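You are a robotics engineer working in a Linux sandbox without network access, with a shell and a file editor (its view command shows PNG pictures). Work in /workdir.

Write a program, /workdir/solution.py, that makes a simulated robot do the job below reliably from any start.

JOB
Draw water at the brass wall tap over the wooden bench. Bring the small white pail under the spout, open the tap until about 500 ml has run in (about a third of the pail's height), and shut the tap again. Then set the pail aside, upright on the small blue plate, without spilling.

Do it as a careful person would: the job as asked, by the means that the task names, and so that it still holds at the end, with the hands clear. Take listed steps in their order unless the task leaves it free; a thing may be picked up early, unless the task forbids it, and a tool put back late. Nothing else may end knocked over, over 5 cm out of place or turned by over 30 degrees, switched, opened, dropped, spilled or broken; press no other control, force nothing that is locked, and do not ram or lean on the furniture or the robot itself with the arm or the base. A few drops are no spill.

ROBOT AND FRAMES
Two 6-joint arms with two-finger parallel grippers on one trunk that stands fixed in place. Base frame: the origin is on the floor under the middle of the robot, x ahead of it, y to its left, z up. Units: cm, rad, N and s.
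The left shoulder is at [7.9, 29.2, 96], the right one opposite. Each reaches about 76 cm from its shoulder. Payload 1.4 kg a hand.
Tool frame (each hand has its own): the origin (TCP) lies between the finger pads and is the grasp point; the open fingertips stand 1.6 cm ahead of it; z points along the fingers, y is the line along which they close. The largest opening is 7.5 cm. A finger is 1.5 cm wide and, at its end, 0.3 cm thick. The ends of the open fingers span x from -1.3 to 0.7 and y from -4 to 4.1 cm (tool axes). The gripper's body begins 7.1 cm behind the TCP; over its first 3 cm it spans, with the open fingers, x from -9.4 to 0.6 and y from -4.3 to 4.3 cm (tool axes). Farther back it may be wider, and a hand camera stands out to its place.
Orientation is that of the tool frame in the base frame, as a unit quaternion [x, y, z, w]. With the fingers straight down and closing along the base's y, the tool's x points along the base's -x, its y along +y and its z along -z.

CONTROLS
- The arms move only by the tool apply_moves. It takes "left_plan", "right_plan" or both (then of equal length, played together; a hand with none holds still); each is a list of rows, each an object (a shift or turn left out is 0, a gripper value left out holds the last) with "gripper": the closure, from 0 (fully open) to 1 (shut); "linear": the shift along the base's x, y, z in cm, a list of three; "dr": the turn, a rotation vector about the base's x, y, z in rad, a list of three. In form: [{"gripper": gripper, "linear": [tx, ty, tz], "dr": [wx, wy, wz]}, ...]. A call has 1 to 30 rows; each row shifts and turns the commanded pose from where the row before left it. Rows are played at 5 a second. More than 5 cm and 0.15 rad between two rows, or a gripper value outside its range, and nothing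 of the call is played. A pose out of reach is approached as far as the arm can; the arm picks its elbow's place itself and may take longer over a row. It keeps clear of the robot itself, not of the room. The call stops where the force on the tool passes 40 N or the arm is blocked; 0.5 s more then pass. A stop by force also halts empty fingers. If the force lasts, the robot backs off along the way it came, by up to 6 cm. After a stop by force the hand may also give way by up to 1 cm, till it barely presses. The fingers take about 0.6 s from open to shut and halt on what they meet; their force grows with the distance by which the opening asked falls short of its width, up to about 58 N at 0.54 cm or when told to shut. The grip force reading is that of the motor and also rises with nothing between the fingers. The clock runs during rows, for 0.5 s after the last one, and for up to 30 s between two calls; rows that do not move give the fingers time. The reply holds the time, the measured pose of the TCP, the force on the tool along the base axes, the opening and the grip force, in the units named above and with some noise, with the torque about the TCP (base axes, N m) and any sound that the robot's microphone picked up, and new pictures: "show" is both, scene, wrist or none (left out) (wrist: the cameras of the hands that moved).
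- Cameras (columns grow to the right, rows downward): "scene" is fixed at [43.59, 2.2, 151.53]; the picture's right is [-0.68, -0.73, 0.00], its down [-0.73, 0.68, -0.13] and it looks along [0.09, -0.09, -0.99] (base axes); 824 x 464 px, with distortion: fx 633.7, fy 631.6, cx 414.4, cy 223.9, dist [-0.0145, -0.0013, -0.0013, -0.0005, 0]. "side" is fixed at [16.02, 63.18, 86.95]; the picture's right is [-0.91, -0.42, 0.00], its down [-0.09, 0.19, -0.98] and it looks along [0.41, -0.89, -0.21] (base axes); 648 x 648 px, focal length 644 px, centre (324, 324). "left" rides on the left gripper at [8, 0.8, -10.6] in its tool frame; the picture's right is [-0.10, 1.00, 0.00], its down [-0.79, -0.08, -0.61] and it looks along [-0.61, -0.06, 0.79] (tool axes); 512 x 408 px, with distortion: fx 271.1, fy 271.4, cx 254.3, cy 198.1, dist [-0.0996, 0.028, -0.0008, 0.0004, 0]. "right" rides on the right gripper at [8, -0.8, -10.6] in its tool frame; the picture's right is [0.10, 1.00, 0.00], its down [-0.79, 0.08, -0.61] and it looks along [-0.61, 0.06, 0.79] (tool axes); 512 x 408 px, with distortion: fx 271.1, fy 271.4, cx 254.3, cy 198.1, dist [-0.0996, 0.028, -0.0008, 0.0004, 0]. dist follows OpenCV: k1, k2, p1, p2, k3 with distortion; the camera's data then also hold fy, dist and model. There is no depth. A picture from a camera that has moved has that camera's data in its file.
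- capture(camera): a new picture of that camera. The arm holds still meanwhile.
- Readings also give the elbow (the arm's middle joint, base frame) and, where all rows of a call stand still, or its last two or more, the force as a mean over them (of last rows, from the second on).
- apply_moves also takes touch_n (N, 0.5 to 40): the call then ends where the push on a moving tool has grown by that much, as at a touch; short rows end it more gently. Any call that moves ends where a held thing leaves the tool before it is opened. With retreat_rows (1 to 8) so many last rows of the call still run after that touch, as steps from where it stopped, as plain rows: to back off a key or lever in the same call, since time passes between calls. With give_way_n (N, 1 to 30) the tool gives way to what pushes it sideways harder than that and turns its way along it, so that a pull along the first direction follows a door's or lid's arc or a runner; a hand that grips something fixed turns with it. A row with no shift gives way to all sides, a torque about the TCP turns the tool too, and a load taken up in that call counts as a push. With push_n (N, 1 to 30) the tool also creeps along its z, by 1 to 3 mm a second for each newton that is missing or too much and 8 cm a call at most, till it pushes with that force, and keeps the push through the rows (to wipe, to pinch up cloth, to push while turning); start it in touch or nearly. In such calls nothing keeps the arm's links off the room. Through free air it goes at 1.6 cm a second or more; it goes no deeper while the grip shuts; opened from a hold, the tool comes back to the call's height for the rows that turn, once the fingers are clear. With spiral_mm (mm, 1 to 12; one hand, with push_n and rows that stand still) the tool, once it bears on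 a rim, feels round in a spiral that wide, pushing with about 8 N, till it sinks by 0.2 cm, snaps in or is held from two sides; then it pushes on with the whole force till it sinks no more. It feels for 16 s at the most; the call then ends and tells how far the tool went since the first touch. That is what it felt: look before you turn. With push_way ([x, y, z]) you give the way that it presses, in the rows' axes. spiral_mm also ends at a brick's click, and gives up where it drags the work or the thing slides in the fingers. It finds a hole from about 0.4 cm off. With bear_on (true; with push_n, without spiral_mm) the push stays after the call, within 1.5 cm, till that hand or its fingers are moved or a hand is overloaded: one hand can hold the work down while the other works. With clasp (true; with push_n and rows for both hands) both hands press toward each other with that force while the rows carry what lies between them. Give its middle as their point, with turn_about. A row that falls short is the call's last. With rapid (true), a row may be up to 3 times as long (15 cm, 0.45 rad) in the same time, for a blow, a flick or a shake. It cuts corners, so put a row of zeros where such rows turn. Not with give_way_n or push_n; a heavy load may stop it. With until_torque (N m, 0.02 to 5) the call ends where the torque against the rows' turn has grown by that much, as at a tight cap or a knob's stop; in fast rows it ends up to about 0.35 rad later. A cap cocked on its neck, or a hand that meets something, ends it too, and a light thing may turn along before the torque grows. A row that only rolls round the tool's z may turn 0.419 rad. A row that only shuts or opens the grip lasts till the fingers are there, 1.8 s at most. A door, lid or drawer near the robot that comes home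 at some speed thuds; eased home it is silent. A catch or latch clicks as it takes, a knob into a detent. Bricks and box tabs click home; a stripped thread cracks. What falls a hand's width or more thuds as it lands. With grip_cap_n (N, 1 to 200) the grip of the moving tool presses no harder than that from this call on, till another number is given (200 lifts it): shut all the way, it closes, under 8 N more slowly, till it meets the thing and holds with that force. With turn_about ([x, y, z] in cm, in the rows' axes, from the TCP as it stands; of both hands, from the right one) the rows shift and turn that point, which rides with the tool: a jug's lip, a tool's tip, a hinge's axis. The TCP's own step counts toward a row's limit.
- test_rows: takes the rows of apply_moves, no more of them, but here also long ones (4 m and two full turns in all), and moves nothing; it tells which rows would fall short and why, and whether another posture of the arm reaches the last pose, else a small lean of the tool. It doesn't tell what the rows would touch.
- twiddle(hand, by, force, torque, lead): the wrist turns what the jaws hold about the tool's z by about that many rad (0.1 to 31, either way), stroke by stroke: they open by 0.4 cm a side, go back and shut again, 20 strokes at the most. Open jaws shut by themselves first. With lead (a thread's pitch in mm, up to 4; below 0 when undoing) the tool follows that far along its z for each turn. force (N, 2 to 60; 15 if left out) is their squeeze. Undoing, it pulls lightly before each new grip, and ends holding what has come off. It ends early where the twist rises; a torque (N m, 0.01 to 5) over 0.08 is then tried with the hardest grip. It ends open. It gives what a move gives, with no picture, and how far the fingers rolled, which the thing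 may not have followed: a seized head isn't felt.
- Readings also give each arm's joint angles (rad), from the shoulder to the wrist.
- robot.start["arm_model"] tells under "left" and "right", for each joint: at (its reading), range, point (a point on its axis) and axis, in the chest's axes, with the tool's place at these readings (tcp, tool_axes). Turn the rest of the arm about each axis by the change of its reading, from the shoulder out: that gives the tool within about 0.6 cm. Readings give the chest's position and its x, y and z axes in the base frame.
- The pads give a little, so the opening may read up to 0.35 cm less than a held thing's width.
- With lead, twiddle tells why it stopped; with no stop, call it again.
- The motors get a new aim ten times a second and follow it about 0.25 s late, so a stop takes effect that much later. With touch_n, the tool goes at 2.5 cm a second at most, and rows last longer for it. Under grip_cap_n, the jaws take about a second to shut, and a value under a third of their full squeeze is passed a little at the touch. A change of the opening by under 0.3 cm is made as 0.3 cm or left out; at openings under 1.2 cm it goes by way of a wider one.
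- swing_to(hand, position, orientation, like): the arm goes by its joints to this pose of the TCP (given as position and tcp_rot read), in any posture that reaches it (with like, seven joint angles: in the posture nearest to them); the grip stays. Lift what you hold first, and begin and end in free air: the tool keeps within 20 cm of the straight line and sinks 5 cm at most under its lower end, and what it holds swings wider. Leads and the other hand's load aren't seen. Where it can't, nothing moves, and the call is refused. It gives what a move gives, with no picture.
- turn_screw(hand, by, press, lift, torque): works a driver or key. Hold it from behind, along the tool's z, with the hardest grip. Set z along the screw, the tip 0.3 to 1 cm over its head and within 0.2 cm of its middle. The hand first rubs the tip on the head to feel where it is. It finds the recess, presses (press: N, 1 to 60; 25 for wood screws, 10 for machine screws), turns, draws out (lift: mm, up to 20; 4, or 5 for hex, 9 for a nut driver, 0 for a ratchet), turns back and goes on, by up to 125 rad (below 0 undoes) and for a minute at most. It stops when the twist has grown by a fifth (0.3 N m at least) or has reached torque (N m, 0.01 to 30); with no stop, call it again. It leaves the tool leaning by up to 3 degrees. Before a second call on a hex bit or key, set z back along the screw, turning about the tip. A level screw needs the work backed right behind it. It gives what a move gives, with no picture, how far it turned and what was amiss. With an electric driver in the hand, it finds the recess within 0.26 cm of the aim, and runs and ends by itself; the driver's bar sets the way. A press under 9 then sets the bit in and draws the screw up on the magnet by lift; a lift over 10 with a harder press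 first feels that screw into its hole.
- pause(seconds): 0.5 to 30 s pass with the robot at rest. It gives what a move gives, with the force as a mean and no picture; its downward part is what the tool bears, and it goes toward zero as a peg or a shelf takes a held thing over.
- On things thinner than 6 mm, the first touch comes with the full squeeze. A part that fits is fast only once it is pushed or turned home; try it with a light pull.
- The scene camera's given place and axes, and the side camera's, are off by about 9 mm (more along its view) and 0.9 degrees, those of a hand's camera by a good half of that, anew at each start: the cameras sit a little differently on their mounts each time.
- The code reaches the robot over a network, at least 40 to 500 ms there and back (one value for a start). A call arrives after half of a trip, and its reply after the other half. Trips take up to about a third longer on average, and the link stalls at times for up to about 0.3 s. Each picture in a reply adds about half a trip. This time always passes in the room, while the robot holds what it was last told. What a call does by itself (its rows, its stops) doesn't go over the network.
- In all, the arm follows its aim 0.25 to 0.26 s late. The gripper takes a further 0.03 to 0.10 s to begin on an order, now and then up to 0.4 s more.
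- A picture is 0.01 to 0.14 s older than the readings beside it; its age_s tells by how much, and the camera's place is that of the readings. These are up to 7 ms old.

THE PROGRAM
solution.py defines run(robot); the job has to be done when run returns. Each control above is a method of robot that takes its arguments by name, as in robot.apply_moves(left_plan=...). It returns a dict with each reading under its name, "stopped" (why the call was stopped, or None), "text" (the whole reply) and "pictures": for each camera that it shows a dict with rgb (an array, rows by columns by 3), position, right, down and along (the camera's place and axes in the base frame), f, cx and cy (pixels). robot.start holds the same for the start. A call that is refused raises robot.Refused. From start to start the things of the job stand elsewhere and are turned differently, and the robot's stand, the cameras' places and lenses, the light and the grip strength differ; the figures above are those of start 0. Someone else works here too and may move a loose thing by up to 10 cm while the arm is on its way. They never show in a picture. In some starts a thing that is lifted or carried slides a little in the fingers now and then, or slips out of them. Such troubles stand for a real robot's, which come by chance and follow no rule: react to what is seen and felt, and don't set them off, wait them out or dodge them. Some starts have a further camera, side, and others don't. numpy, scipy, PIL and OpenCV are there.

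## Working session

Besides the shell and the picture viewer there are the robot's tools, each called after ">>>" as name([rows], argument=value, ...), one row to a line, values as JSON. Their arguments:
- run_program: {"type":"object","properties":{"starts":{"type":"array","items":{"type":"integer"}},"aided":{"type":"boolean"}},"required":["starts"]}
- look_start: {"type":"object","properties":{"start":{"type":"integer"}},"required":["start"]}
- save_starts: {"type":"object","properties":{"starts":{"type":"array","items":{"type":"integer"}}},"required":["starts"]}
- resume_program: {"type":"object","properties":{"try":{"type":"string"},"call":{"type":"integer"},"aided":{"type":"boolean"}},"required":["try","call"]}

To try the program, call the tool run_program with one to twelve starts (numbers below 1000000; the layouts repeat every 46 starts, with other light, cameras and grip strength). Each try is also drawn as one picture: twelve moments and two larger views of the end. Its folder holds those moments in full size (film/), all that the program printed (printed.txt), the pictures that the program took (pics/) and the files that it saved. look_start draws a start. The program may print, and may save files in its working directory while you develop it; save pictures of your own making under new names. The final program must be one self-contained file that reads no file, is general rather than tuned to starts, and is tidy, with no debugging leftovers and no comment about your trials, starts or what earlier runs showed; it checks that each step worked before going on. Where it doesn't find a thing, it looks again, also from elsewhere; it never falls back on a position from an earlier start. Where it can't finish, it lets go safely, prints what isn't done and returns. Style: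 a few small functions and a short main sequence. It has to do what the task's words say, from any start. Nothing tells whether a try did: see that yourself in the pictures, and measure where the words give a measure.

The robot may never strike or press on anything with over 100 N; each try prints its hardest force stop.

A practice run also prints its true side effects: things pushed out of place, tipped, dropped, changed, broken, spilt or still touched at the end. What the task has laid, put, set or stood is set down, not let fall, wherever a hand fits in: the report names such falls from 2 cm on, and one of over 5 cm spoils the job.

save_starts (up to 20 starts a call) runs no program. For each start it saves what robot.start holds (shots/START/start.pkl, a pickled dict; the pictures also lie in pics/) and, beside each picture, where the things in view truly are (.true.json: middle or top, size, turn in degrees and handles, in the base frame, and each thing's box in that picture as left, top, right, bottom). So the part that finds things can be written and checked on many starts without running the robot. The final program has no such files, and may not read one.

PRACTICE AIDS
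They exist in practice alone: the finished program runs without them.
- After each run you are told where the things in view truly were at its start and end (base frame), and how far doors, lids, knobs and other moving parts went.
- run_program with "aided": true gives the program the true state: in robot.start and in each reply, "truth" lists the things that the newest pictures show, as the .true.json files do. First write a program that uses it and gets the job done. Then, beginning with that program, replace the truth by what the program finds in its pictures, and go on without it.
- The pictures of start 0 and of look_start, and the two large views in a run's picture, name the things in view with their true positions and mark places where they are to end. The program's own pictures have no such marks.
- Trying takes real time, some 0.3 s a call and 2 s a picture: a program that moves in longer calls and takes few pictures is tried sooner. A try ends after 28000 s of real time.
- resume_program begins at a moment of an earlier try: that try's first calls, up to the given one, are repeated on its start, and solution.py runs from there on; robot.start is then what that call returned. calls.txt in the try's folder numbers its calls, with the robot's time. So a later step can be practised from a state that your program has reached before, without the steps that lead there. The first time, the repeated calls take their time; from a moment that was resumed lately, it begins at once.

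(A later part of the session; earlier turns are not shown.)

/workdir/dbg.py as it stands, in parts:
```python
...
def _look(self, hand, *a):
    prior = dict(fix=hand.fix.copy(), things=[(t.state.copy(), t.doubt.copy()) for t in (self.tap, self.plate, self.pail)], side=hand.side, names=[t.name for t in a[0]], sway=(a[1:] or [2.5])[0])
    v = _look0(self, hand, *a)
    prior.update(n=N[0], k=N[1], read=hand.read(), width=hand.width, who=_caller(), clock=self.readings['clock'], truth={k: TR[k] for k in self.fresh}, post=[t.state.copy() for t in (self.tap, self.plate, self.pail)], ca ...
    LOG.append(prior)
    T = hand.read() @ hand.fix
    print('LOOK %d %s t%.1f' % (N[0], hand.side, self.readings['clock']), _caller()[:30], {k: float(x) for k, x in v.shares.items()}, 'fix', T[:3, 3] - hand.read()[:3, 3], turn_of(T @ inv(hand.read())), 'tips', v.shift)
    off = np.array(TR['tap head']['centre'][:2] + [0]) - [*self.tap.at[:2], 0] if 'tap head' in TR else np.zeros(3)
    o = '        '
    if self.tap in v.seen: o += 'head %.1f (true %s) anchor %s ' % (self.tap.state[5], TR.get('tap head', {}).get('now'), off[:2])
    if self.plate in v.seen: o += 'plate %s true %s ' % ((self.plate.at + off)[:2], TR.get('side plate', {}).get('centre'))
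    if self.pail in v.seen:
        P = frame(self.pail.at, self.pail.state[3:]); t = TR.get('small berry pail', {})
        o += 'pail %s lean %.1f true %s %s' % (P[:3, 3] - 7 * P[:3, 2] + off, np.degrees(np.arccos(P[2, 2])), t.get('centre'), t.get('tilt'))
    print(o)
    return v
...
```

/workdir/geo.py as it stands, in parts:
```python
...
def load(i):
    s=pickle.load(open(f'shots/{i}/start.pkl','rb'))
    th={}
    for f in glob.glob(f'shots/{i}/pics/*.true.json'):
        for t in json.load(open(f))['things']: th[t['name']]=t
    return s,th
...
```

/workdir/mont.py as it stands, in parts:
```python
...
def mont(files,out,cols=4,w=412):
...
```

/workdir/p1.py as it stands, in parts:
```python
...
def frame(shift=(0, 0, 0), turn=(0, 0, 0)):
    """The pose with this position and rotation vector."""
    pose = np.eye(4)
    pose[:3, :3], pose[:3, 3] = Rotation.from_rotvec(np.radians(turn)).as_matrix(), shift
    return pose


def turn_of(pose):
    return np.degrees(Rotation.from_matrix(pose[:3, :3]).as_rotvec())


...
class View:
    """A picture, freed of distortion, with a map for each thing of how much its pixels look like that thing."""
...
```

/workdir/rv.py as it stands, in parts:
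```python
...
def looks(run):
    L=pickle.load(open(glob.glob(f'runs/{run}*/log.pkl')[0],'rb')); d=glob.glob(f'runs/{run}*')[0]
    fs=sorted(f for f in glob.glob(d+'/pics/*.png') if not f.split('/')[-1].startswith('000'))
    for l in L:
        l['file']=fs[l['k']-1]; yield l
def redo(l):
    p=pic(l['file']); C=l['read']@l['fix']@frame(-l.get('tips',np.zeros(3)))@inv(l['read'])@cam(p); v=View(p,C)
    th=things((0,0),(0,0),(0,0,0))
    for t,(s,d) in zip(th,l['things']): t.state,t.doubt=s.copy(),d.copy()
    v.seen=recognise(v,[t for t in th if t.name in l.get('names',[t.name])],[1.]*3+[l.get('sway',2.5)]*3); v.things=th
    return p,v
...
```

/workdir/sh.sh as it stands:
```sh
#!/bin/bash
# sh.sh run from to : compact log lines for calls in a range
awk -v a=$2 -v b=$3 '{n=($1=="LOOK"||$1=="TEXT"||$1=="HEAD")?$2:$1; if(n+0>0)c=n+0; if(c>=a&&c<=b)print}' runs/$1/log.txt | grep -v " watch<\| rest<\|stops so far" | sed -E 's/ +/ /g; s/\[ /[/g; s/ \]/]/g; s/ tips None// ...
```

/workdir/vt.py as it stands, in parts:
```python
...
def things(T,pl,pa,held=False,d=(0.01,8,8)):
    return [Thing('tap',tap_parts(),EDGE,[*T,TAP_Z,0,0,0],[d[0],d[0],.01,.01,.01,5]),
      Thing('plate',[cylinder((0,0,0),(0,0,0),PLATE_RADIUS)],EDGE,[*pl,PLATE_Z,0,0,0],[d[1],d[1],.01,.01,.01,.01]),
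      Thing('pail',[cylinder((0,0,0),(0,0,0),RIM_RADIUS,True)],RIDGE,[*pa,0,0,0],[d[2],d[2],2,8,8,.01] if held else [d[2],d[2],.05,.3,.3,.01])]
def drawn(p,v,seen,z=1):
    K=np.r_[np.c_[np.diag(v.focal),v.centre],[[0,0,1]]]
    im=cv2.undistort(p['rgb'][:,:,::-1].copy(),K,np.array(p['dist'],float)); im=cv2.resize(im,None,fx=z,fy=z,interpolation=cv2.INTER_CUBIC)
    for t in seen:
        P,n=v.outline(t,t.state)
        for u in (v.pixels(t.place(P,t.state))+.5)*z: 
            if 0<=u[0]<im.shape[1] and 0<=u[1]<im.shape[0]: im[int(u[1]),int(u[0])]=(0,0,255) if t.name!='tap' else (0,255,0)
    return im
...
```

```bash
cd /workdir && sed -i "s#L=pickle.load(open(glob.glob(f'runs/{run}\*/log.pkl')\[0\],'rb')); d=glob.glob(f'runs/{run}\*')\[0\]#d=sorted(glob.glob(f'runs/{run}*'))[0]; L=pickle.load(open(d+'/log.pkl','rb'))#" rv.py && sed -n 3,5p rv.py && (python fx.py /tmp/fx1.pkl $(ls runs | grep -E "^04[25]_") > /tmp/fx1.txt &  python fx.py /tmp/fx2.pkl $(ls runs | grep -E "^04[34]_") > /tmp/fx2.txt; wait); cat > fx2.py <<'E'
import pickle; from rv import *
D={**pickle.load(open('/tmp/fx1.pkl','rb')),**pickle.load(open('/tmp/fx2.pkl','rb'))}
res={}
for run,rows in D.items():
    good=[r for r in rows if min(r['shares'])>0.55 and r['shares'][0]>0.7 and 'survey' not in r['who']]
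    if not good: continue
    g=good[len(good)//2]; tr=np.median([turn_of(r['true']@inv(r['cam'])) for r in good],0)
    S=[l for l in looks(run) if 'survey' in l['who']]
    S=[l for l in S if l['n']<12]
    line=run+' true '+str(tr.round(1))
    for sway in (2.5,4,7):
        fix=None; most=0; st=None
        for l in S:
            l=dict(l); l['sway']=sway
            if fix is not None: l['fix']=fix
            p,v=redo(l); fix=inv(l['read'])@v.camera@inv(inv(l['read'])@cam(p))
            if len(v.seen)>most: most,best=len(v.seen),(fix,turn_of(v.camera@inv(cam(p))))
        tool=np.median([turn_of(r['read']@best[0]@inv(r['read'])@r['cam']@inv(r['true'])) for r in good],0)
        res.setdefault(('tool',sway),[]).append(tool); res.setdefault(('base',sway),[]).append(best[1]-tr)
        line+=f' | {sway}: tool {tool.round(1)} base {(best[1]-tr).round(1)}'
    print(line,flush=True)
for k,v in res.items(): v=np.array(v); print(k,'mean',v.mean(0),'std',v.std(0),'max',abs(v).max(0))
E
python fx2.py
```

```text
def looks(run):
    d=sorted(glob.glob(f'runs/{run}*'))[0]; L=pickle.load(open(d+'/log.pkl','rb'))
    fs=sorted(f for f in glob.glob(d+'/pics/*.png') if not f.split('/')[-1].startswith('000'))
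042_start14 true [-3.1 -0.3 -1.6] | 2.5: tool [ 0.5 -1.3  0.6] base [0.  0.  0.7] | 4: tool [ 0.4 -1.4  0.4] base [-0.   0.   0.6] | 7: tool [ 0.4 -1.4  0.3] base [-0.  -0.   0.5]
042_start24 true [-1.   0.4 -1.8] | 2.5: tool [-1.3  0.1 -0.7] base [-1.1  0.9 -0.6] | 4: tool [-1.4  0.2 -1.2] base [-1.1  1.  -1.1] | 7: tool [-1.3  0.1 -1.3] base [-1.2  0.9 -1.2]
042_start29 true [-2.  -2.3  1.4] | 2.5: tool [ 0.4  0.1 -1. ] base [-0.1  0.5 -0.6] | 4: tool [ 0.3 -0.1 -1.1] base [-0.2  0.3 -0.7] | 7: tool [ 0.3 -0.2 -1.2] base [-0.3  0.2 -0.8]
042_start3 true [-2.1 -2.6  0.1] | 2.5: tool [ 0.8  0.7 -0.6] base [ 0.2  1.3 -0.5] | 4: tool [ 0.8  0.6 -0.8] base [ 0.   1.2 -0.6] | 7: tool [ 0.8  0.4 -0.8] base [ 0.   1.1 -0.6]
042_start33 true [-1.7  2.4 -2.6] | 2.5: tool [ 0.6 -1.1 -0.8] base [ 0.3 -0.9 -0.6] | 4: tool [ 0.6 -1.1 -0.8] base [ 0.3 -0.9 -0.5] | 7: tool [-0.1 -1.6 -1.2] base [-0.3 -1.6 -1.1]
042_start35 true [-4.2 -1.3  1.5] | 2.5: tool [ 0.5  0.2 -1.6] base [ 0.4  0.5 -1.2] | 4: tool [ 0.5  0.2 -1.6] base [ 0.3  0.5 -1.1] | 7: tool [ 0.5  0.2 -1.6] base [ 0.3  0.5 -1.1]
042_start4 true [-0.1 -2.2 -5.3] | 2.5: tool [-0.1  0.5  3. ] base [-0.8  0.5  3.2] | 4: tool [-0.2  0.3  1.6] base [-1.   0.3  1.7] | 7: tool [-0.2  0.2  0.1] base [-1.2  0.1  0.3]
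042_start41 true [-2.9  2.4 -1.7] | 2.5: tool [-0.1 -0.6  1.4] base [ 0.  -0.4  1.6] | 4: tool [-0.1 -0.6  1.4] base [-0.  -0.4  1.7] | 7: tool [-0.2 -0.6  1.3] base [-0.  -0.4  1.5]
042_start44 true [ 0.1  0.  -2.4] | 2.5: tool [-0.5  0.5 -0.3] base [-0.8  0.3 -0.2] | 4: tool [-0.4  0.5 -0.6] base [-0.8  0.4 -0.6] | 7: tool [-0.5  0.5 -0.7] base [-0.8  0.4 -0.7]
045_start11 true [-2.3 -0.3 -1.9] | 2.5: tool [-0.3 -0.9 -0.6] base [-0.8  0.6 -0.3] | 4: tool [-0.2 -1.  -1.3] base [-0.9  0.4 -1. ] | 7: tool [-0.3 -1.1 -1.5] base [-1.   0.4 -1.2]
045_start12 true [-0.1 -1.6 -4. ] | 2.5: tool [ 0.7 -0.8  0.3] base [-0.5 -1.   0.4] | 4: tool [ 0.7 -0.9 -0.3] base [-0.5 -1.1 -0.2] | 7: tool [ 0.8 -0.9 -0.7] base [-0.5 -1.2 -0.5]
045_start13 true [-0.3 -0.8  1.5] | 2.5: tool [-0.  -0.1 -0.9] base [-0.2  0.  -0.8] | 4: tool [-0.  -0.1 -0.9] base [-0.2  0.  -0.8] | 7: tool [-0.  -0.1 -0.8] base [-0.1  0.  -0.7]
045_start15 true [-3.9  9.2  2.1] | 2.5: tool [-1.7 -2.9 -0.8] base [ 0.2 -1.7 -1.1] | 4: tool [-2.  -2.3 -0.4] base [ 0.1 -1.  -0.8] | 7: tool [-2.1 -2.1 -0.2] base [ 0.1 -0.7 -0.6]
045_start20 true [-1.6 -3.9  3.3] | 2.5: tool [ 0.7  0.6 -1. ] base [-0.2  1.3 -0.7] | 4: tool [ 0.7  0.5 -0.9] base [-0.2  1.2 -0.5] | 7: tool [ 0.7  0.5 -0.8] base [-0.2  1.2 -0.5]
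045_start22 true [-0.1 -3.6  2.7] | 2.5: tool [-0.2  1.3 -1.4] base [-0.5  1.4 -1.3] | 4: tool [-0.2  1.2 -1.3] base [-0.5  1.4 -1.1] | 7: tool [-0.2  1.2 -1.2] base [-0.6  1.3 -1. ]
045_start23 true [ 1.5 -5.6 -1.1] | 2.5: tool [ 0.9  1.4 -0.3] base [-0.4  0.9 -0.2] | 4: tool [ 1.   1.1 -0.4] base [-0.4  0.6 -0.4] | 7: tool [ 1.   1.  -0.7] base [-0.5  0.5 -0.7]
045_start41 true [-2.5  1.9 -1.7] | 2.5: tool [-0.6 -0.7  1.3] base [-0.3  0.   1.5] | 4: tool [-0.7 -0.7  0.9] base [-0.4  0.1  1.1] | 7: tool [-0.7 -0.6  0.8] base [-0.4  0.1  1. ]
045_start6 true [-1.4 -1.   0.8] | 2.5: tool [ 0.2 -0.1 -0.7] base [-0.1  0.4 -0.5] | 4: tool [ 0.1 -0.2 -0.7] base [-0.2  0.4 -0.4] | 7: tool [ 0.1 -0.2 -0.6] base [-0.2  0.4 -0.4]
045_start8 true [-1.5  0.7 -3.3] | 2.5: tool [ 0.4 -0.9 -0.3] base [ 0.  -0.7 -0.2] | 4: tool [ 0.5 -1.1 -0.7] base [-0.  -0.9 -0.5] | 7: tool [ 0.5 -1.1 -0.9] base [-0.1 -0.8 -0.7]
045_start9 true [-1.5  1.3 -3.7] | 2.5: tool [ 0.  -0.7  0.1] base [-0.1 -0.4  0.2] | 4: tool [ 0.  -0.8 -0.4] base [-0.1 -0.5 -0.3] | 7: tool [ 0.  -0.8 -0.5] base [-0.1 -0.5 -0.4]
043_start14 true [-2.  -0.7 -0.7] | 2.5: tool [-0.5 -0.8 -0.6] base [-1.   0.6 -0.3] | 4: tool [-0.5 -0.9 -0.8] base [-1.1  0.5 -0.5] | 7: tool [-0.5 -0.9 -0.9] base [-1.1  0.6 -0.6]
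043_start24 true [-1.8  0.7 -2.3] | 2.5: tool [-0.2  0.4 -0.3] base [-0.3  0.6 -0.1] | 4: tool [-0.2  0.3 -0.7] base [-0.4  0.6 -0.5] | 7: tool [-0.3  0.3 -1. ] base [-0.5  0.6 -0.8]
043_start29 true [-2.1 -2.5  1.4] | 2.5: tool [ 0.2  0.3 -1. ] base [-0.1  0.7 -0.7] | 4: tool [ 0.1  0.2 -1. ] base [-0.2  0.6 -0.7] | 7: tool [ 0.   0.1 -1.1] base [-0.3  0.5 -0.7]
043_start33 true [-1.9  1.5 -3.7] | 2.5: tool [ 0.8 -0.2  0.4] base [0.4 0.  0.7] | 4: tool [ 0.8 -0.2  0.4] base [0.4 0.  0.7] | 7: tool [ 0.9 -0.3  0.4] base [ 0.4 -0.1  0.7]
043_start35 true [-4.3 -1.3  1.4] | 2.5: tool [ 0.6  0.2 -1.6] base [ 0.5  0.5 -1. ] | 4: tool [ 0.5  0.1 -1.5] base [ 0.5  0.5 -1. ] | 7: tool [ 0.5  0.1 -1.5] base [ 0.4  0.5 -1. ]
043_start4 true [ 0.1 -0.7 -5.4] | 2.5: tool [-0.6 -0.8  2.7] base [-1.  -0.9  2.9] | 4: tool [-0.6 -0.9  0.2] base [-1.2 -1.3  0.4] | 7: tool [-0.6 -1.1 -0.8] base [-1.4 -1.5 -0.5]
043_start41 true [-1.9  2.5 -0.9] | 2.5: tool [-1.3 -1.4  0.5] base [-0.9 -0.5  0.7] | 4: tool [-1.3 -1.3  0.1] base [-1.  -0.5  0.2] | 7: tool [-1.3 -1.3 -0. ] base [-1.  -0.5  0.1]
043_start44 true [ 0.4 -0.2 -1.6] | 2.5: tool [-0.7  0.7 -1. ] base [-1.   0.6 -1. ] | 4: tool [-0.7  0.7 -1.3] base [-1.   0.6 -1.3] | 7: tool [-0.7  0.7 -1.4] base [-1.   0.6 -1.4]
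044_start0 true [-1.2  1.2 -3.2] | 2.5: tool [-0.1 -0.4  1.3] base [-0.2 -0.4  1.4] | 4: tool [-0.1 -0.4  1. ] base [-0.3 -0.4  1.1] | 7: tool [-0.1 -0.4  1. ] base [-0.3 -0.4  1.1]
044_start17 true [-0.5 -0.   1.2] | 2.5: tool [ 0.1  0.5 -1.1] base [ 0.2  0.5 -1.1] | 4: tool [ 0.   0.4 -1. ] base [ 0.2  0.6 -1. ] | 7: tool [ 0.   0.5 -1.1] base [ 0.2  0.6 -1.1]
044_start19 true [ 0.4 -1.4 -0.9] | 2.5: tool [-0.1 -0.  -0.9] base [-0.7 -0.1 -0.7] | 4: tool [-0.1  0.  -1.3] base [-0.8 -0.1 -1.2] | 7: tool [-0.1  0.  -1.5] base [-0.8 -0.1 -1.4]
044_start21 true [-1.8 -1.4 -0. ] | 2.5: tool [ 0.1 -0.3 -0.7] base [-0.1 -0.2 -0.4] | 4: tool [ 0.1 -0.4 -0.8] base [-0.1 -0.3 -0.5] | 7: tool [ 0.1 -0.4 -0.7] base [-0.1 -0.3 -0.4]
044_start29 true [-2.2 -2.4  1. ] | 2.5: tool [ 0.3  0.3 -0.8] base [-0.   0.6 -0.4] | 4: tool [ 0.2  0.2 -0.8] base [-0.1  0.6 -0.4] | 7: tool [ 0.2  0.1 -0.8] base [-0.1  0.5 -0.4]
044_start36 true [-0.2 -3.1 -0.6] | 2.5: tool [0.1 0.6 0.1] base [-0.3  0.6  0.3] | 4: tool [ 0.1  0.5 -0. ] base [-0.3  0.5  0.2] | 7: tool [ 0.1  0.4 -0.1] base [-0.4  0.4  0.1]
044_start4 true [-0.2 -2.3 -5.3] | 2.5: tool [0.2 0.9 2.5] base [-0.6  0.9  2.6] | 4: tool [0.1 0.6 1. ] base [-0.9  0.6  1.2] | 7: tool [0.1 0.5 0.5] base [-1.   0.5  0.6]
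044_start41 true [-2.9  2.7 -1.8] | 2.5: tool [-0.  -1.3  1.4] base [ 0.1 -0.7  1.6] | 4: tool [-0.1 -1.2  1. ] base [ 0.  -0.7  1.2] | 7: tool [-0.1 -1.2  0.8] base [ 0.1 -0.6  1.1]
044_start45 true [-1.3  0.1 -0.6] | 2.5: tool [ 0.5 -0.7 -0.7] base [ 0.3 -0.5 -0.6] | 4: tool [ 0.5 -0.7 -0.8] base [ 0.2 -0.6 -0.8] | 7: tool [ 0.4 -0.8 -0.9] base [ 0.2 -0.6 -0.8]
('tool', 2.5) mean [ 0.01 -0.19 -0.11] std [0.6  0.85 1.16] max [1.67 2.92 3.04]
('base', 2.5) mean [-0.25  0.16  0.07] std [0.45 0.71 1.14] max [1.07 1.7  3.17]
('tool', 4) mean [-0.02 -0.23 -0.41] std [0.63 0.77 0.84] max [1.98 2.33 1.59]
('base', 4) mean [-0.32  0.11 -0.22] std [0.47 0.67 0.83] max [1.23 1.36 1.74]
('tool', 7) mean [-0.05 -0.27 -0.58] std [0.63 0.76 0.76] max [2.07 2.08 1.61]
('base', 7) mean [-0.37  0.07 -0.39] std [0.48 0.68 0.75] max [1.42 1.55 1.53]
```

```bash
cd /workdir && ./sh.sh 045_start12 50 61; ./sh.sh 045_start12 73 84; echo; ./sh.sh 045_start8 68 79;  ./sh.sh 045_start8 92 102
```

```text
 50 l t84.0 hold<fill to [59.37 11.83 60.02] err [-0.04 -0.07 -0.2] [0.3 0.1 -0.1] F [-1.9, -0.4, 3.1] w 0.56 el 1.546 ht -22/71 lag [0.4 -0.1 0.6 -1.4 -1.3 -0.1] 
LOOK 51 right t84.9 hold<fill<work {'tap': 0.84, 'plate': 0.99, 'pail': 0.71} fix [0.78 -0.8 0.3] [0.45 -2.4 -3.7]
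 head 0.0 (true 0.0) plate [43.47 23.56] true [43.2, 23.7, 46.2] pail [57.49 5.46 54.66] lean 14.0 true [57.2, 5.5, 54.4] 11
 52 r grip 4.5 -> 4.5 0.1
 53 r t90.2 grasp_tap<work_tap<fil to [55.08 4.86 75.01] err [0.22 -0.12 -0.3] [-0. 0.2 0.5] F [-4.6, -4.2, 4.4] w 4.5 el 1.531 ht 3/70 lag [-0.1 0.1 -0.2 0.2 -0.1 -0.2] 
LOOK 54 right t91.0 grasp_tap<work_tap<fill<work {'tap': 0.72} fix [1.26 -1.39 0.86] [2.19 -3.74 -2.63] tips [0.02 -0.17 -0.59]
 head 0.0 (true 0.0) 
 55 r t92.4 grasp_tap<work_tap<fil to [57.59 5.16 73.87] err [-0.09 0.25 0.51] [0.3 -0.8 -0.1] F [-4.1, -4.6, 3.6] w 4.5 el 1.372 ht 2/69 lag [0. -0.1 -0.7 -0.2 0.7 -0.1] 
LOOK 56 right t93.2 grasp_tap<work_tap<fill<work {'tap': 0.59} fix [1.24 -1.16 0.95] [1.73 -3.43 -2.39] tips [0.04 -0.15 -0.57]
 head 0.0 (true 0.0) 
 57 r t95.0 grasp_tap<work_tap<fil to [61.2 4.9 73.45] err [0.07 -0. 0.02] [0.2 0.2 -0.5] F [-5.0, -4.4, 3.2] w 4.5 el 1.157 ht 1/68 lag [-0.1 -0.1 -0.7 -0.3 0.5 0.5] 
 58 r grip 0 -> 1.01 60.4
 59 r t98.8 work_tap<fill<work to [61.85 3.32 73.46] err [0.06 0.04 -0.1] [0.4 -0.6 -2.2] F [-3.7, -0.8, 4.3] w 1.01 el 1.386 ht 32/69 lag [-0.2 -0.3 -0.6 -1.4 0.5 2.] 
 HEAD 60 99.6 29.7
LOOK 74 right t124.2 measure<fill<work {'tap': 0.9, 'plate': 0.99, 'pail': 0.75} fix [0.69 -1.1 0.86] [0.42 -2.45 -3.71]
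 head -0.0 (true -0.0) plate [43.46 23.48] true [43.2, 23.7, 46.2] pail [56.72 5.79 53.61] lean 11.9 true [56.5, 5.9, 53.3] 10
LEVEL 12.2 s, timed 283, gauge 297 (0.126) lean 12
 75 r grip 4.5 -> 4.5 0.1
 76 r t129.5 grasp_tap<work_tap<fil to [55.67 5.02 74.86] err [0.08 -0.35 -0.06] [-0.3 0.7 0.6] F [-4.6, -5.5, 4.4] w 4.5 el 1.51 ht 3/69 lag [-0.1 0.2 -0.3 0.3 -0.3 -0.3] 
LOOK 77 right t130.3 grasp_tap<work_tap<fill<work {'tap': 0.69} fix [1.33 -1.37 0.87] [1.97 -3.67 -2.71] tips [0.03 -0.15 -0.57]
 head -0.0 (true -0.0) 
 78 r t131.7 grasp_tap<work_tap<fil to [57.53 5.14 73.85] err [-0.15 0.62 0.23] [0.6 -1.1 0.3] F [-4.2, -4.2, 2.4] w 4.5 el 1.37 ht 3/69 lag [0. -0.4 -0.6 -0.4 0.7 -0.6] 
LOOK 79 right t132.5 grasp_tap<work_tap<fill<work {'tap': 0.59} fix [1.14 -1.52 1.04] [3.57 -2.69 0.17] tips [0.03 -0.16 -0.57]
 head -0.0 (true -0.0) 
 80 r t134.6 grasp_tap<work_tap<fil to [61.39 5.28 73.3] err [0.04 0.12 0.06] [0.6 0.1 -0.2] F [-7.2, -5.3, 4.4] w 4.5 el 1.07 ht -1/69 lag [0. -0.5 -0.7 -1. 0.5 -0.4] 
 81 r grip 0 -> 1.04 59.8
 82 r t138.0 work_tap<fill<work to [62.03 3.41 73.37] err [-0.08 0.16 -0.13] [0.2 -0.8 -2.] F [-6.4, -0.9, 2.3] w 1.03 el 1.377 ht 28/70 lag [0. -0.4 -0.6 -0.9 1.1 2.1] 
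 HEAD 83 138.8 26.7

LOOK 68 right t116.8 hold<fill<work {'tap': 0.82, 'plate': 0.82, 'pail': 0.72} fix [-0.01 -1.08 0.52] [-1.22 -0.21 -3.56]
 head 0.0 (true 0.0) plate [49.13 19.8] true [48.6, 19.8, 46.2] pail [58.1 6.23 53.93] lean 11.9 true [57.6, 6.1, 54.0] 9
 69 r grip 4.5 -> 4.51 0.1
 70 r t122.3 grasp_tap<work_tap<fil to [55.03 4.57 75.46] err [0.12 -0.22 -0.27] [-0.4 0.4 0.4] F [-2.5, -3.8, 3.9] w 4.51 el 1.573 ht 3/72 lag [-0.2 0.1 -0.2 0.5 -0.3 -0.1] 
LOOK 71 right t123.1 grasp_tap<work_tap<fill<work {'tap': 0.76} fix [1.26 -1.1 0.25] [0.63 -0.56 -2.77] tips [-0.24 -0.01 0.77]
 head 0.0 (true 0.0) 
 72 r t124.5 grasp_tap<work_tap<fil to [56.91 4.92 74.5] err [-0.1 0.43 0.48] [0.5 -1.1 0.1] F [-6.5, -5.7, 5.5] w 4.51 el 1.461 ht 3/73 lag [-0.1 -0.3 -0.7 0. 0.8 -0.2] 
LOOK 73 right t125.2 grasp_tap<work_tap<fill<work {'tap': 0.63} fix [1.03 -1.11 0.38] [1.64 0.31 -0.15] tips [-0.23 -0.01 0.76]
 head 0.0 (true 0.0) 
 74 r t127.2 grasp_tap<work_tap<fil to [60.78 4.95 74.] err [0.06 0.11 -0.02] [1.1 0. 0.] F [-8.6, -7.2, 5.0] w 4.51 el 1.204 ht -0/72 lag [-0.1 -0.4 -0.7 -1. 0.8 -0.2] 
 75 r t128.4 grasp_tap<work_tap<fil to [60.78 4.95 74.] err [0.06 -0.04 -0.05] [-0.1 0.2 0.1] F [-4.3, -2.6, 2.9] w 4.51 el 1.201 ht -0/72 lag [-0.2 -0.3 -0.6 -0.9 0.6 -0.4] 
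 76 r grip 0 -> 1.01 53.8
 77 r t131.6 work_tap<fill<work to [61.4 3.06 73.93] err [-0.18 0.09 0.08] [-0.6 -1. -2.1] F [-14.1, -6.1, 8.9] w 1.01 el 1.471 ht 29/73 lag [-0. -0.3 -0.7 -0.4 1.2 2.1] 
 HEAD 78 132.4 27.2
LOOK 92 right t157.1 measure<fill<work {'tap': 0.84, 'plate': 0.81, 'pail': 0.74} fix [-0.06 -1.05 0.5] [-1.21 -0.22 -3.57]
 head 0.0 (true -0.0) plate [49.12 19.75] true [48.6, 19.8, 46.2] pail [57.58 6.59 53.06] lean 10.9 true [57.2, 6.4, 53.1] 9
LEVEL 11.9 s, timed 276, gauge 261 (0.124) lean 11
 93 r grip 4.5 -> 4.44 0.0
 94 r t162.3 grasp_tap<work_tap<fil to [55.03 4.53 75.48] err [0.13 -0.16 0.07] [-0. 0.8 0.6] F [-4.6, -5.6, 4.8] w 4.44 el 1.58 ht 3/72 lag [-0.2 0.1 -0.4 0.2 -0.4 -0.3] 
LOOK 95 right t163.1 grasp_tap<work_tap<fill<work {'tap': 0.74} fix [1.18 -1.01 0.19] [0.41 -1. -2.83] tips [-0.13 -0.04 0.65]
 head 0.0 (true -0.0) 
 96 r t164.4 grasp_tap<work_tap<fil to [56.99 4.83 74.56] err [-0. 0.32 0.29] [0.3 -1. -0.1] F [-4.4, -3.1, 2.5] w 4.44 el 1.457 ht 3/72 lag [-0.2 -0.3 -0.7 -0.1 0.6 -0.3] 
LOOK 97 right t165.2 grasp_tap<work_tap<fill<work {'tap': 0.67} fix [1.07 -0.8 0.24] [0.32 -0.63 -2.55] tips [-0.15 -0.02 0.62]
 head 0.0 (true -0.0) 
 98 r t167.0 grasp_tap<work_tap<fil to [60.69 4.6 74.16] err [-0.12 -0.08 -0.08] [0.7 -0.2 -0.2] F [-5.0, -3.3, 3.3] w 4.44 el 1.283 ht 3/72 lag [-0. -0.2 -0.6 -0.7 0.8 -0.1] 
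 99 r grip 0 -> 1.01 54.1
 100 r t170.3 work_tap<fill<work to [61.14 2.88 74.09] err [-0.05 -0.04 0.12] [-0.6 -0.6 -0.9] F [-13.6, -5.3, 7.4] w 1.01 el 1.485 ht 33/71 lag [-0. -0.4 -0.7 -0.3 0.7 0.7] 
 HEAD 101 171.1 30.6
```

```bash
cd /workdir && grep -A1 "^LOOK\|TROUBLE" runs/045_start20/log.txt | grep -v "^--" | sed -E 's/ +/ /g; s/\[ /[/g; s/ \]/]/g' | cut -c1-200 | head -34; grep -h -A1 "^LOOK.*check_shut" runs/045_start2[02]/log.txt | cut -c1-200
```

```text
LOOK 3 right t5.2 survey<work {'tap': 0.93, 'plate': 1.0, 'pail': 0.97} fix [0.17 0.17 0.85] [-1.82 -2.66 2.61] tips None
 head 0.0 (true 0.0) anchor [-0.52 0.55] plate [43.52 9.37] true [43.1, 9.1, 46.2] pail [47.76 -23.14 52.09] lean 1.1 true [47.9, -23.4, 52.0] 0
LOOK 7 right t13.5 approach<take<fetch<work {'tap': 0.69, 'plate': 0.41, 'pail': 0.95} fix [-0.16 -0.24 1.14] [-2.93 -2.91 2.85] tips [-0.07 0.42 -0.09]
 head 0.0 (true 0.0) anchor [-0.52 0.55] plate [43.29 8.76] true [43.1, 9.1, 46.2] pail [47.61 -23.12 52.32] lean 0.8 true [47.9, -23.4, 52.0] 0
LOOK 9 right t16.7 approach<take<fetch<work {'tap': 0.75, 'plate': 0.22, 'pail': 0.83} fix [-0.34 -0.5 1.01] [-2.69 -2.97 2.18] tips [-0.11 0.39 -0.07]
 head 0.0 (true 0.0) anchor [-0.52 0.55] pail [47.52 -23.01 52.24] lean 0.1 true [47.9, -23.4, 52.0] 0
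LOOK 29 left t53.6 approach<take<fetch<work {'tap': 0.68, 'plate': 0.0, 'pail': 0.82} fix [0.33 -0.78 0.71] [-3.11 -2.3 2.41] tips [0.27 -0.28 0.03]
 head 0.0 (true 0.0) anchor [-0.52 0.55] pail [43.13 -10.13 51.96] lean 1.0 true [42.4, -9.9, 52.0] 0
LOOK 31 left t57.4 approach<take<fetch<work {'tap': 0.2, 'plate': 0.12, 'pail': 0.76} fix [0.31 -0.72 0.76] [-3.27 -1.31 2.61] tips [0.29 -0.34 0.01]
 pail [48.54 -16.28 51.97] lean 0.4 true [47.7, -16.0, 52.0] 0
LOOK 33 left t60.8 approach<take<fetch<work {'tap': 0.06, 'plate': 0.0, 'pail': 0.73} fix [0.89 -1.23 4.74] [-8.88 -6. 3.06] tips None
 pail [45.08 -13.85 51.76] lean 0.5 true [47.7, -16.0, 52.0] 0
LOOK 37 left t66.5 approach<take<fetch<work {'tap': 0.11, 'plate': 0.13, 'pail': 0.3} fix [1. -1.6 4.61] [-9.11 -5.66 3.05] tips None
 
TROUBLE 66.5 the pail is not where it was
 38 l grip 4.5 -> 4.51 0.1
LOOK 43 right t79.0 survey<work {'tap': 0.92, 'plate': 1.0, 'pail': 0.99} fix [0.23 -0.12 1.03] [-1.79 -2.65 3.29] tips None
 head 0.0 (true 0.0) anchor [-0.52 0.55] plate [43.25 9.02] true [43.1, 9.1, 46.2] pail [48.15 -16.3 52.17] lean 1.0 true [48.0, -16.4, 52.0] 0
LOOK 47 right t88.0 approach<take<fetch<work {'tap': 0.3, 'plate': 0.54, 'pail': 0.96} fix [-0.03 -0.4 0.78] [-2.98 -2.11 2.16] tips [-0.01 0.42 -0.12]
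 plate [43.04 8.41] true [43.1, 9.1, 46.2] pail [47.55 -16.27 51.92] lean 1.1 true [48.0, -16.4, 52.0] 0
LOOK 49 right t91.1 approach<take<fetch<work {'tap': 0.31, 'plate': 0.38, 'pail': 0.83} fix [-0. -0.36 0.96] [-3.04 -3.05 2.4] tips [-0.14 0.39 -0.03]
 plate [43.26 8.54] true [43.1, 9.1, 46.2] pail [47.88 -15.83 52.01] lean 0.1 true [48.0, -16.4, 52.0] 0
LOOK 69 left t126.3 approach<take<fetch<work {'tap': 0.54, 'plate': 0.16, 'pail': 0.75} fix [0.62 -1. 0.53] [-3.03 -2.36 3.06] tips [0.25 -0.32 -0.01]
 head 0.0 (true 0.0) anchor [-0.52 0.55] pail [43.81 -9.94 52.05] lean 1.1 true [42.9, -9.7, 52.0] 0
LOOK 71 left t129.8 approach<take<fetch<work {'tap': 0.25, 'plate': 0.11, 'pail': 0.85} fix [0.64 -0.8 1.06] [-2.29 -1.4 2.99] tips [0.31 -0.35 -0.]
 pail [44.09 -10.02 51.94] lean 0.4 true [42.9, -9.7, 52.0] 0
LOOK 87 right t156.1 hold<carry<fill<work {'tap': 0.75, 'plate': 0.58, 'pail': 0.72} fix [0.55 -0.4 0.71] [-0.95 -3.4 2.97] tips None
 head 0.0 (true 0.0) anchor [-0.52 0.55] plate [43.38 9.57] true [43.1, 9.1, 46.2] pail [43.45 6.53 56.92] lean 11.4 true [43.1, 5.5, 57.2] 12
LOOK 89 right t158.9 hold<carry<fill<work {'tap': 0.73, 'plate': 0.34, 'pail': 0.77} fix [0.6 -0.31 0.61] [-0.99 -3.44 2.96] tips None
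 head -0.0 (true 0.0) anchor [-0.52 0.55] plate [43.46 9.5] true [43.1, 9.1, 46.2] pail [43.7 5.63 56.84] lean 12.2 true [43.3, 4.8, 57.1] 13
LOOK 93 right t164.5 hold<carry<fill<work {'tap': 0.75, 'plate': 0.63, 'pail': 0.73} fix [0.58 -0.32 0.66] [-0.99 -3.44 2.98] tips None
 head -0.0 (true 0.0) anchor [-0.52 0.55] plate [43.43 9.53] true [43.1, 9.1, 46.2] pail [45.71 7.98 55.92] lean 15.4 true [45.0, 6.7, 56.5] 16
LOOK 95 right t167.8 hold<carry<fill<work {'tap': 0.78, 'plate': 0.63, 'pail': 0.56} fix [0.54 -0.29 0.67] [-1.03 -3.45 2.94] tips None
 head -0.0 (true 0.0) anchor [-0.52 0.55] plate [43.4 9.56] true [43.1, 9.1, 46.2] pail [46.46 7.12 56.17] lean 22.6 true [45.8, 6.1, 56.5] 24
LOOK 128 right t223.0 check_shut<fill<work {'tap': 0.93, 'plate': 0.57, 'pail': 0.69} fix [-0.03 -0.07  0.94] [-1.85 -3.13  2.98] tips None
        head -3.5 (true -0.0) anchor [-0.52  0.55] plate [43.21  9.36] true [43.1, 9.1, 46.2] pail [52.06  1.04 55.99] lean 9.5 true [51.9, 0.7, 55.8] 10
--
LOOK 150 right t258.7 check_shut<fill<work {'tap': 0.91, 'plate': 0.48, 'pail': 0.68} fix [-0.04 -0.11  0.92] [-1.88 -3.14  2.98] tips None
        head -0.3 (true -0.0) anchor [-0.52  0.55] plate [43.17  9.36] true [43.1, 9.1, 46.2] pail [51.25  0.56 55.95] lean 11.5 true [51.4, 1.1, 55.1] 8
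--
LOOK 104 right t170.8 check_shut<fill<work {'tap': 0.92, 'plate': 0.31, 'pail': 0.71} fix [ 0.35 -1.04  1.31] [-0.86 -2.29  1.31] tips None
        head -4.2 (true -0.0) anchor [-1.19  2.17] plate [53.72  6.97] true [53.5, 6.7, 46.2] pail [62.11  1.22 55.18] lean 11.8 true [62.0, 1.1, 55.1] 10
--
LOOK 126 right t206.9 check_shut<fill<work {'tap': 0.96, 'plate': 0.31, 'pail': 0.74} fix [ 0.32 -1.04  1.38] [-0.95 -2.34  1.32] tips None
        head -1.7 (true -0.0) anchor [-1.18  2.17] plate [53.74  6.96] true [53.6, 6.7, 46.3] pail [62.12  1.29 55.1 ] lean 12.1 true [62.0, 1.2, 55.0] 10
```

```bash
cd /workdir && ./sh.sh 045_start20 28 42; python rv.py 045_start20 29 31 33 37 69 71
```

```text
 28 l t52.8 approach<take<fetch<wo to [41.46 -6.33 69.73] err [0.19 0.1 0.51] [-0.3 -0.3 0.5] F [-3.3, 3.7, 2.5] w 5.99 el 1.538 ht -50/29 lag [-0.1 -0.1 -0.5 0.1 0.3 -0.6] 
LOOK 29 left t53.6 approach<take<fetch<work {'tap': 0.68, 'plate': 0.0, 'pail': 0.82} fix [0.33 -0.78 0.71] [-3.11 -2.3 2.41] tips [0.27 -0.28 0.03]
 head 0.0 (true 0.0) pail [43.13 -10.13 51.96] lean 1.0 true [42.4, -9.9, 52.0] 0
 30 l t56.6 approach<take<fetch<wo to [42.82 -4.53 63.12] err [-0.41 -0.15 0.02] [-0.2 0.4 -1.2] F [-1.5, 0.4, 1.3] w 5.99 el 1.403 ht -38/24 lag [0.3 0. -0.5 0.2 -0. 0.6] 
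LOOK 31 left t57.4 approach<take<fetch<work {'tap': 0.2, 'plate': 0.12, 'pail': 0.76} fix [0.31 -0.72 0.76] [-3.27 -1.31 2.61] tips [0.29 -0.34 0.01]
 pail [48.54 -16.28 51.97] lean 0.4 true [47.7, -16.0, 52.0] 0
 32 l t60.0 approach<take<fetch<wo to [48.37 -10.62 63.01] err [0.03 0.29 -0.62] [0.7 0.5 0.4] F [-4.2, 5.2, 1.9] w 5.99 el 0.407 ht -29/25 lag [0.3 -0.3 0.1 -0.4 -0.5 0.2] 
LOOK 33 left t60.8 approach<take<fetch<work {'tap': 0.06, 'plate': 0.0, 'pail': 0.73} fix [0.89 -1.23 4.74] [-8.88 -6. 3.06]
 pail [45.08 -13.85 51.76] lean 0.5 true [47.7, -16.0, 52.0] 0
 34 l t63.2 approach<take<fetch<wo to [44.56 -7.4 59.13] err [1.89 -1.81 2.95] [-3.6 -3.4 0.4] F [-7.9, 8.3, 4.7] w 5.99 el 0.771 ht -29/24 lag [-0.6 0.5 -0.8 1.2 1. -0.3] 
 35 l t64.5 approach<take<fetch<wo to [44.56 -7.4 59.13] err [-0.8 0.7 -0.93] [1.5 1.6 -0.1] F [-6.9, 6.8, 5.6] w 5.99 el 0.745 ht -23/17 lag [0.3 -0.2 0.1 -0.3 -0.6 -0.3] 
 36 l t65.7 approach<take<fetch<wo to [44.56 -7.4 59.13] err [-0.37 0.39 -0.72] [0.6 0.5 -0.2] F [1.4, -1.4, -2.4] w 5.99 el 0.768 ht -25/18 lag [0.6 -0.6 0.9 -0.9 -1.1 -0.1] 
LOOK 37 left t66.5 approach<take<fetch<work {'tap': 0.11, 'plate': 0.13, 'pail': 0.3} fix [1. -1.6 4.61] [-9.11 -5.66 3.05]
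 
TROUBLE 66.5 the pail is not where it was
 38 l grip 4.5 -> 4.51 0.1
 39 l t71.0 let_go<secure<work to [41.91 -5.46 67.76] err [0.5 -0.54 0.2] [-0.7 -0.7 -0.3] F [4.8, -4.2, -3.1] w 4.51 el 1.201 ht -26/19 lag [0.1 -0. 0.6 -0.2 -0.4 0.3] 
 40 l grip 7.5 -> 7.51 0.0
29 runs/045_start20/pics/037_left.png approach<take<fetch<work {'tap': 0.68, 'plate': 0.0, 'pail': 0.82}
31 runs/045_start20/pics/040_left.png approach<take<fetch<work {'tap': 0.2, 'plate': 0.12, 'pail': 0.76}
33 runs/045_start20/pics/042_left.png approach<take<fetch<work {'tap': 0.06, 'plate': 0.0, 'pail': 0.73}
37 runs/045_start20/pics/047_left.png approach<take<fetch<work {'tap': 0.11, 'plate': 0.13, 'pail': 0.3}
69 runs/045_start20/pics/088_left.png approach<take<fetch<work {'tap': 0.54, 'plate': 0.16, 'pail': 0.75}
71 runs/045_start20/pics/091_left.png approach<take<fetch<work {'tap': 0.25, 'plate': 0.11, 'pail': 0.85}
```

View /workdir/v/a.png

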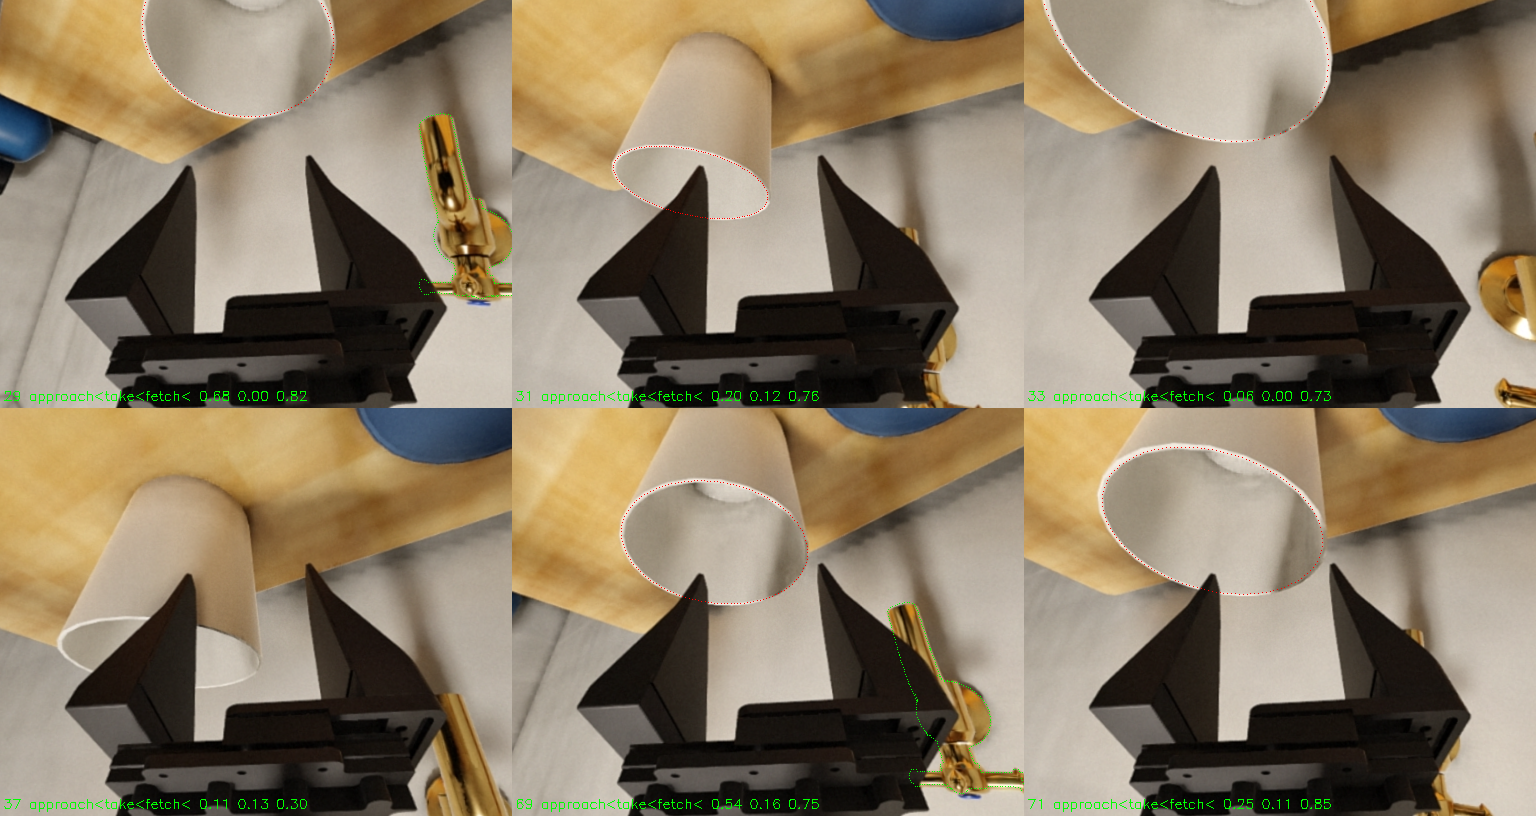

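```bash
cd /workdir && python - <<'E'
from rv import *
import json
ims=[]
for l in looks('045_start20'):
    if l['n'] in (31,33,37,71):
        p=pic(l['file']); j=json.load(open(l['file'].replace('.png','.json')))
        print(l['n'],{k:j[k] for k in j if k in('position','age_s','along')},l['read'][:3,3], 'mount',(inv(l['read'])@cam(p))[:3,3])
        C=l['read']@l['fix']@frame(-l['tips'])@inv(l['read'])@cam(p); v=View(p,C)
        t=l['truth']['small berry pail']['centre']; print(t,l['things'][2])
        th=things((59.1,0),(43.1,9.1),(t[0],t[1],59)); ims.append(drawn(p,v,th))
mont(ims,'v/a.png',2,512)
E
ls runs/045_start20/pics | sed -n 10,30p; sed -n 30,38p runs/045_start20/calls.txt
```

```text
31 {'position': [32.6, 1.55, 69.52], 'along': [0.7426, -0.4778, -0.4692], 'age_s': 0.097} [42.4  -4.68 63.13] mount [  7.91   0.71 -10.61]
[47.7, -16.0, 52.0] (array([ 43.54, -10.74,  59.  ,   0.  ,   0.  ,   0.  ]), array([9.  , 9.  , 0.3 , 1.  , 1.  , 0.01]))
33 {'position': [37.29, -4.06, 67.2], 'along': [0.7629, -0.4072, -0.5023], 'age_s': 0.084} [47.34 -9.3  60.36] mount [  7.89   0.68 -10.6 ]
[47.7, -16.0, 52.0] (array([ 49.02, -16.84,  59.  ,   0.  ,   0.  ,   0.  ]), array([9.  , 9.  , 0.3 , 1.  , 1.  , 0.01]))
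37 {'position': [34.77, -1.59, 65.98], 'along': [0.7162, -0.4183, -0.5588], 'age_s': 0.096} [44.2  -7.02 58.42] mount [  7.94   0.74 -10.58]
[48.0, -16.4, 52.0] (array([ 45.63, -14.45,  59.  ,   0.  ,   0.  ,   0.  ]), array([9.  , 9.  , 0.3 , 1.  , 1.  , 0.01]))
71 {'position': [32.88, 1.23, 69.61], 'along': [0.7622, -0.4524, -0.4631], 'age_s': 0.085} [42.95 -4.65 63.31] mount [  7.95   0.72 -10.58]
[42.9, -9.7, 52.0] (array([ 44.23, -10.58,  59.  ,   0.  ,   0.  ,   0.  ]), array([9.  , 9.  , 0.3 , 1.  , 1.  , 0.01]))
003_right.png
009_right.json
009_right.png
011_right.json
011_right.png
037_left.json
037_left.png
040_left.json
040_left.png
042_left.json
042_left.png
047_left.json
047_left.png
055_right.json
055_right.png
060_right.json
060_right.png
063_right.json
063_right.png
088_left.json
088_left.png
30 56.6 s apply_moves
31 57.4 s apply_moves
32 60.0 s apply_moves
33 60.8 s apply_moves
34 63.2 s apply_moves
35 64.5 s apply_moves
36 65.7 s apply_moves
37 66.5 s apply_moves
38 68.6 s apply_moves
```

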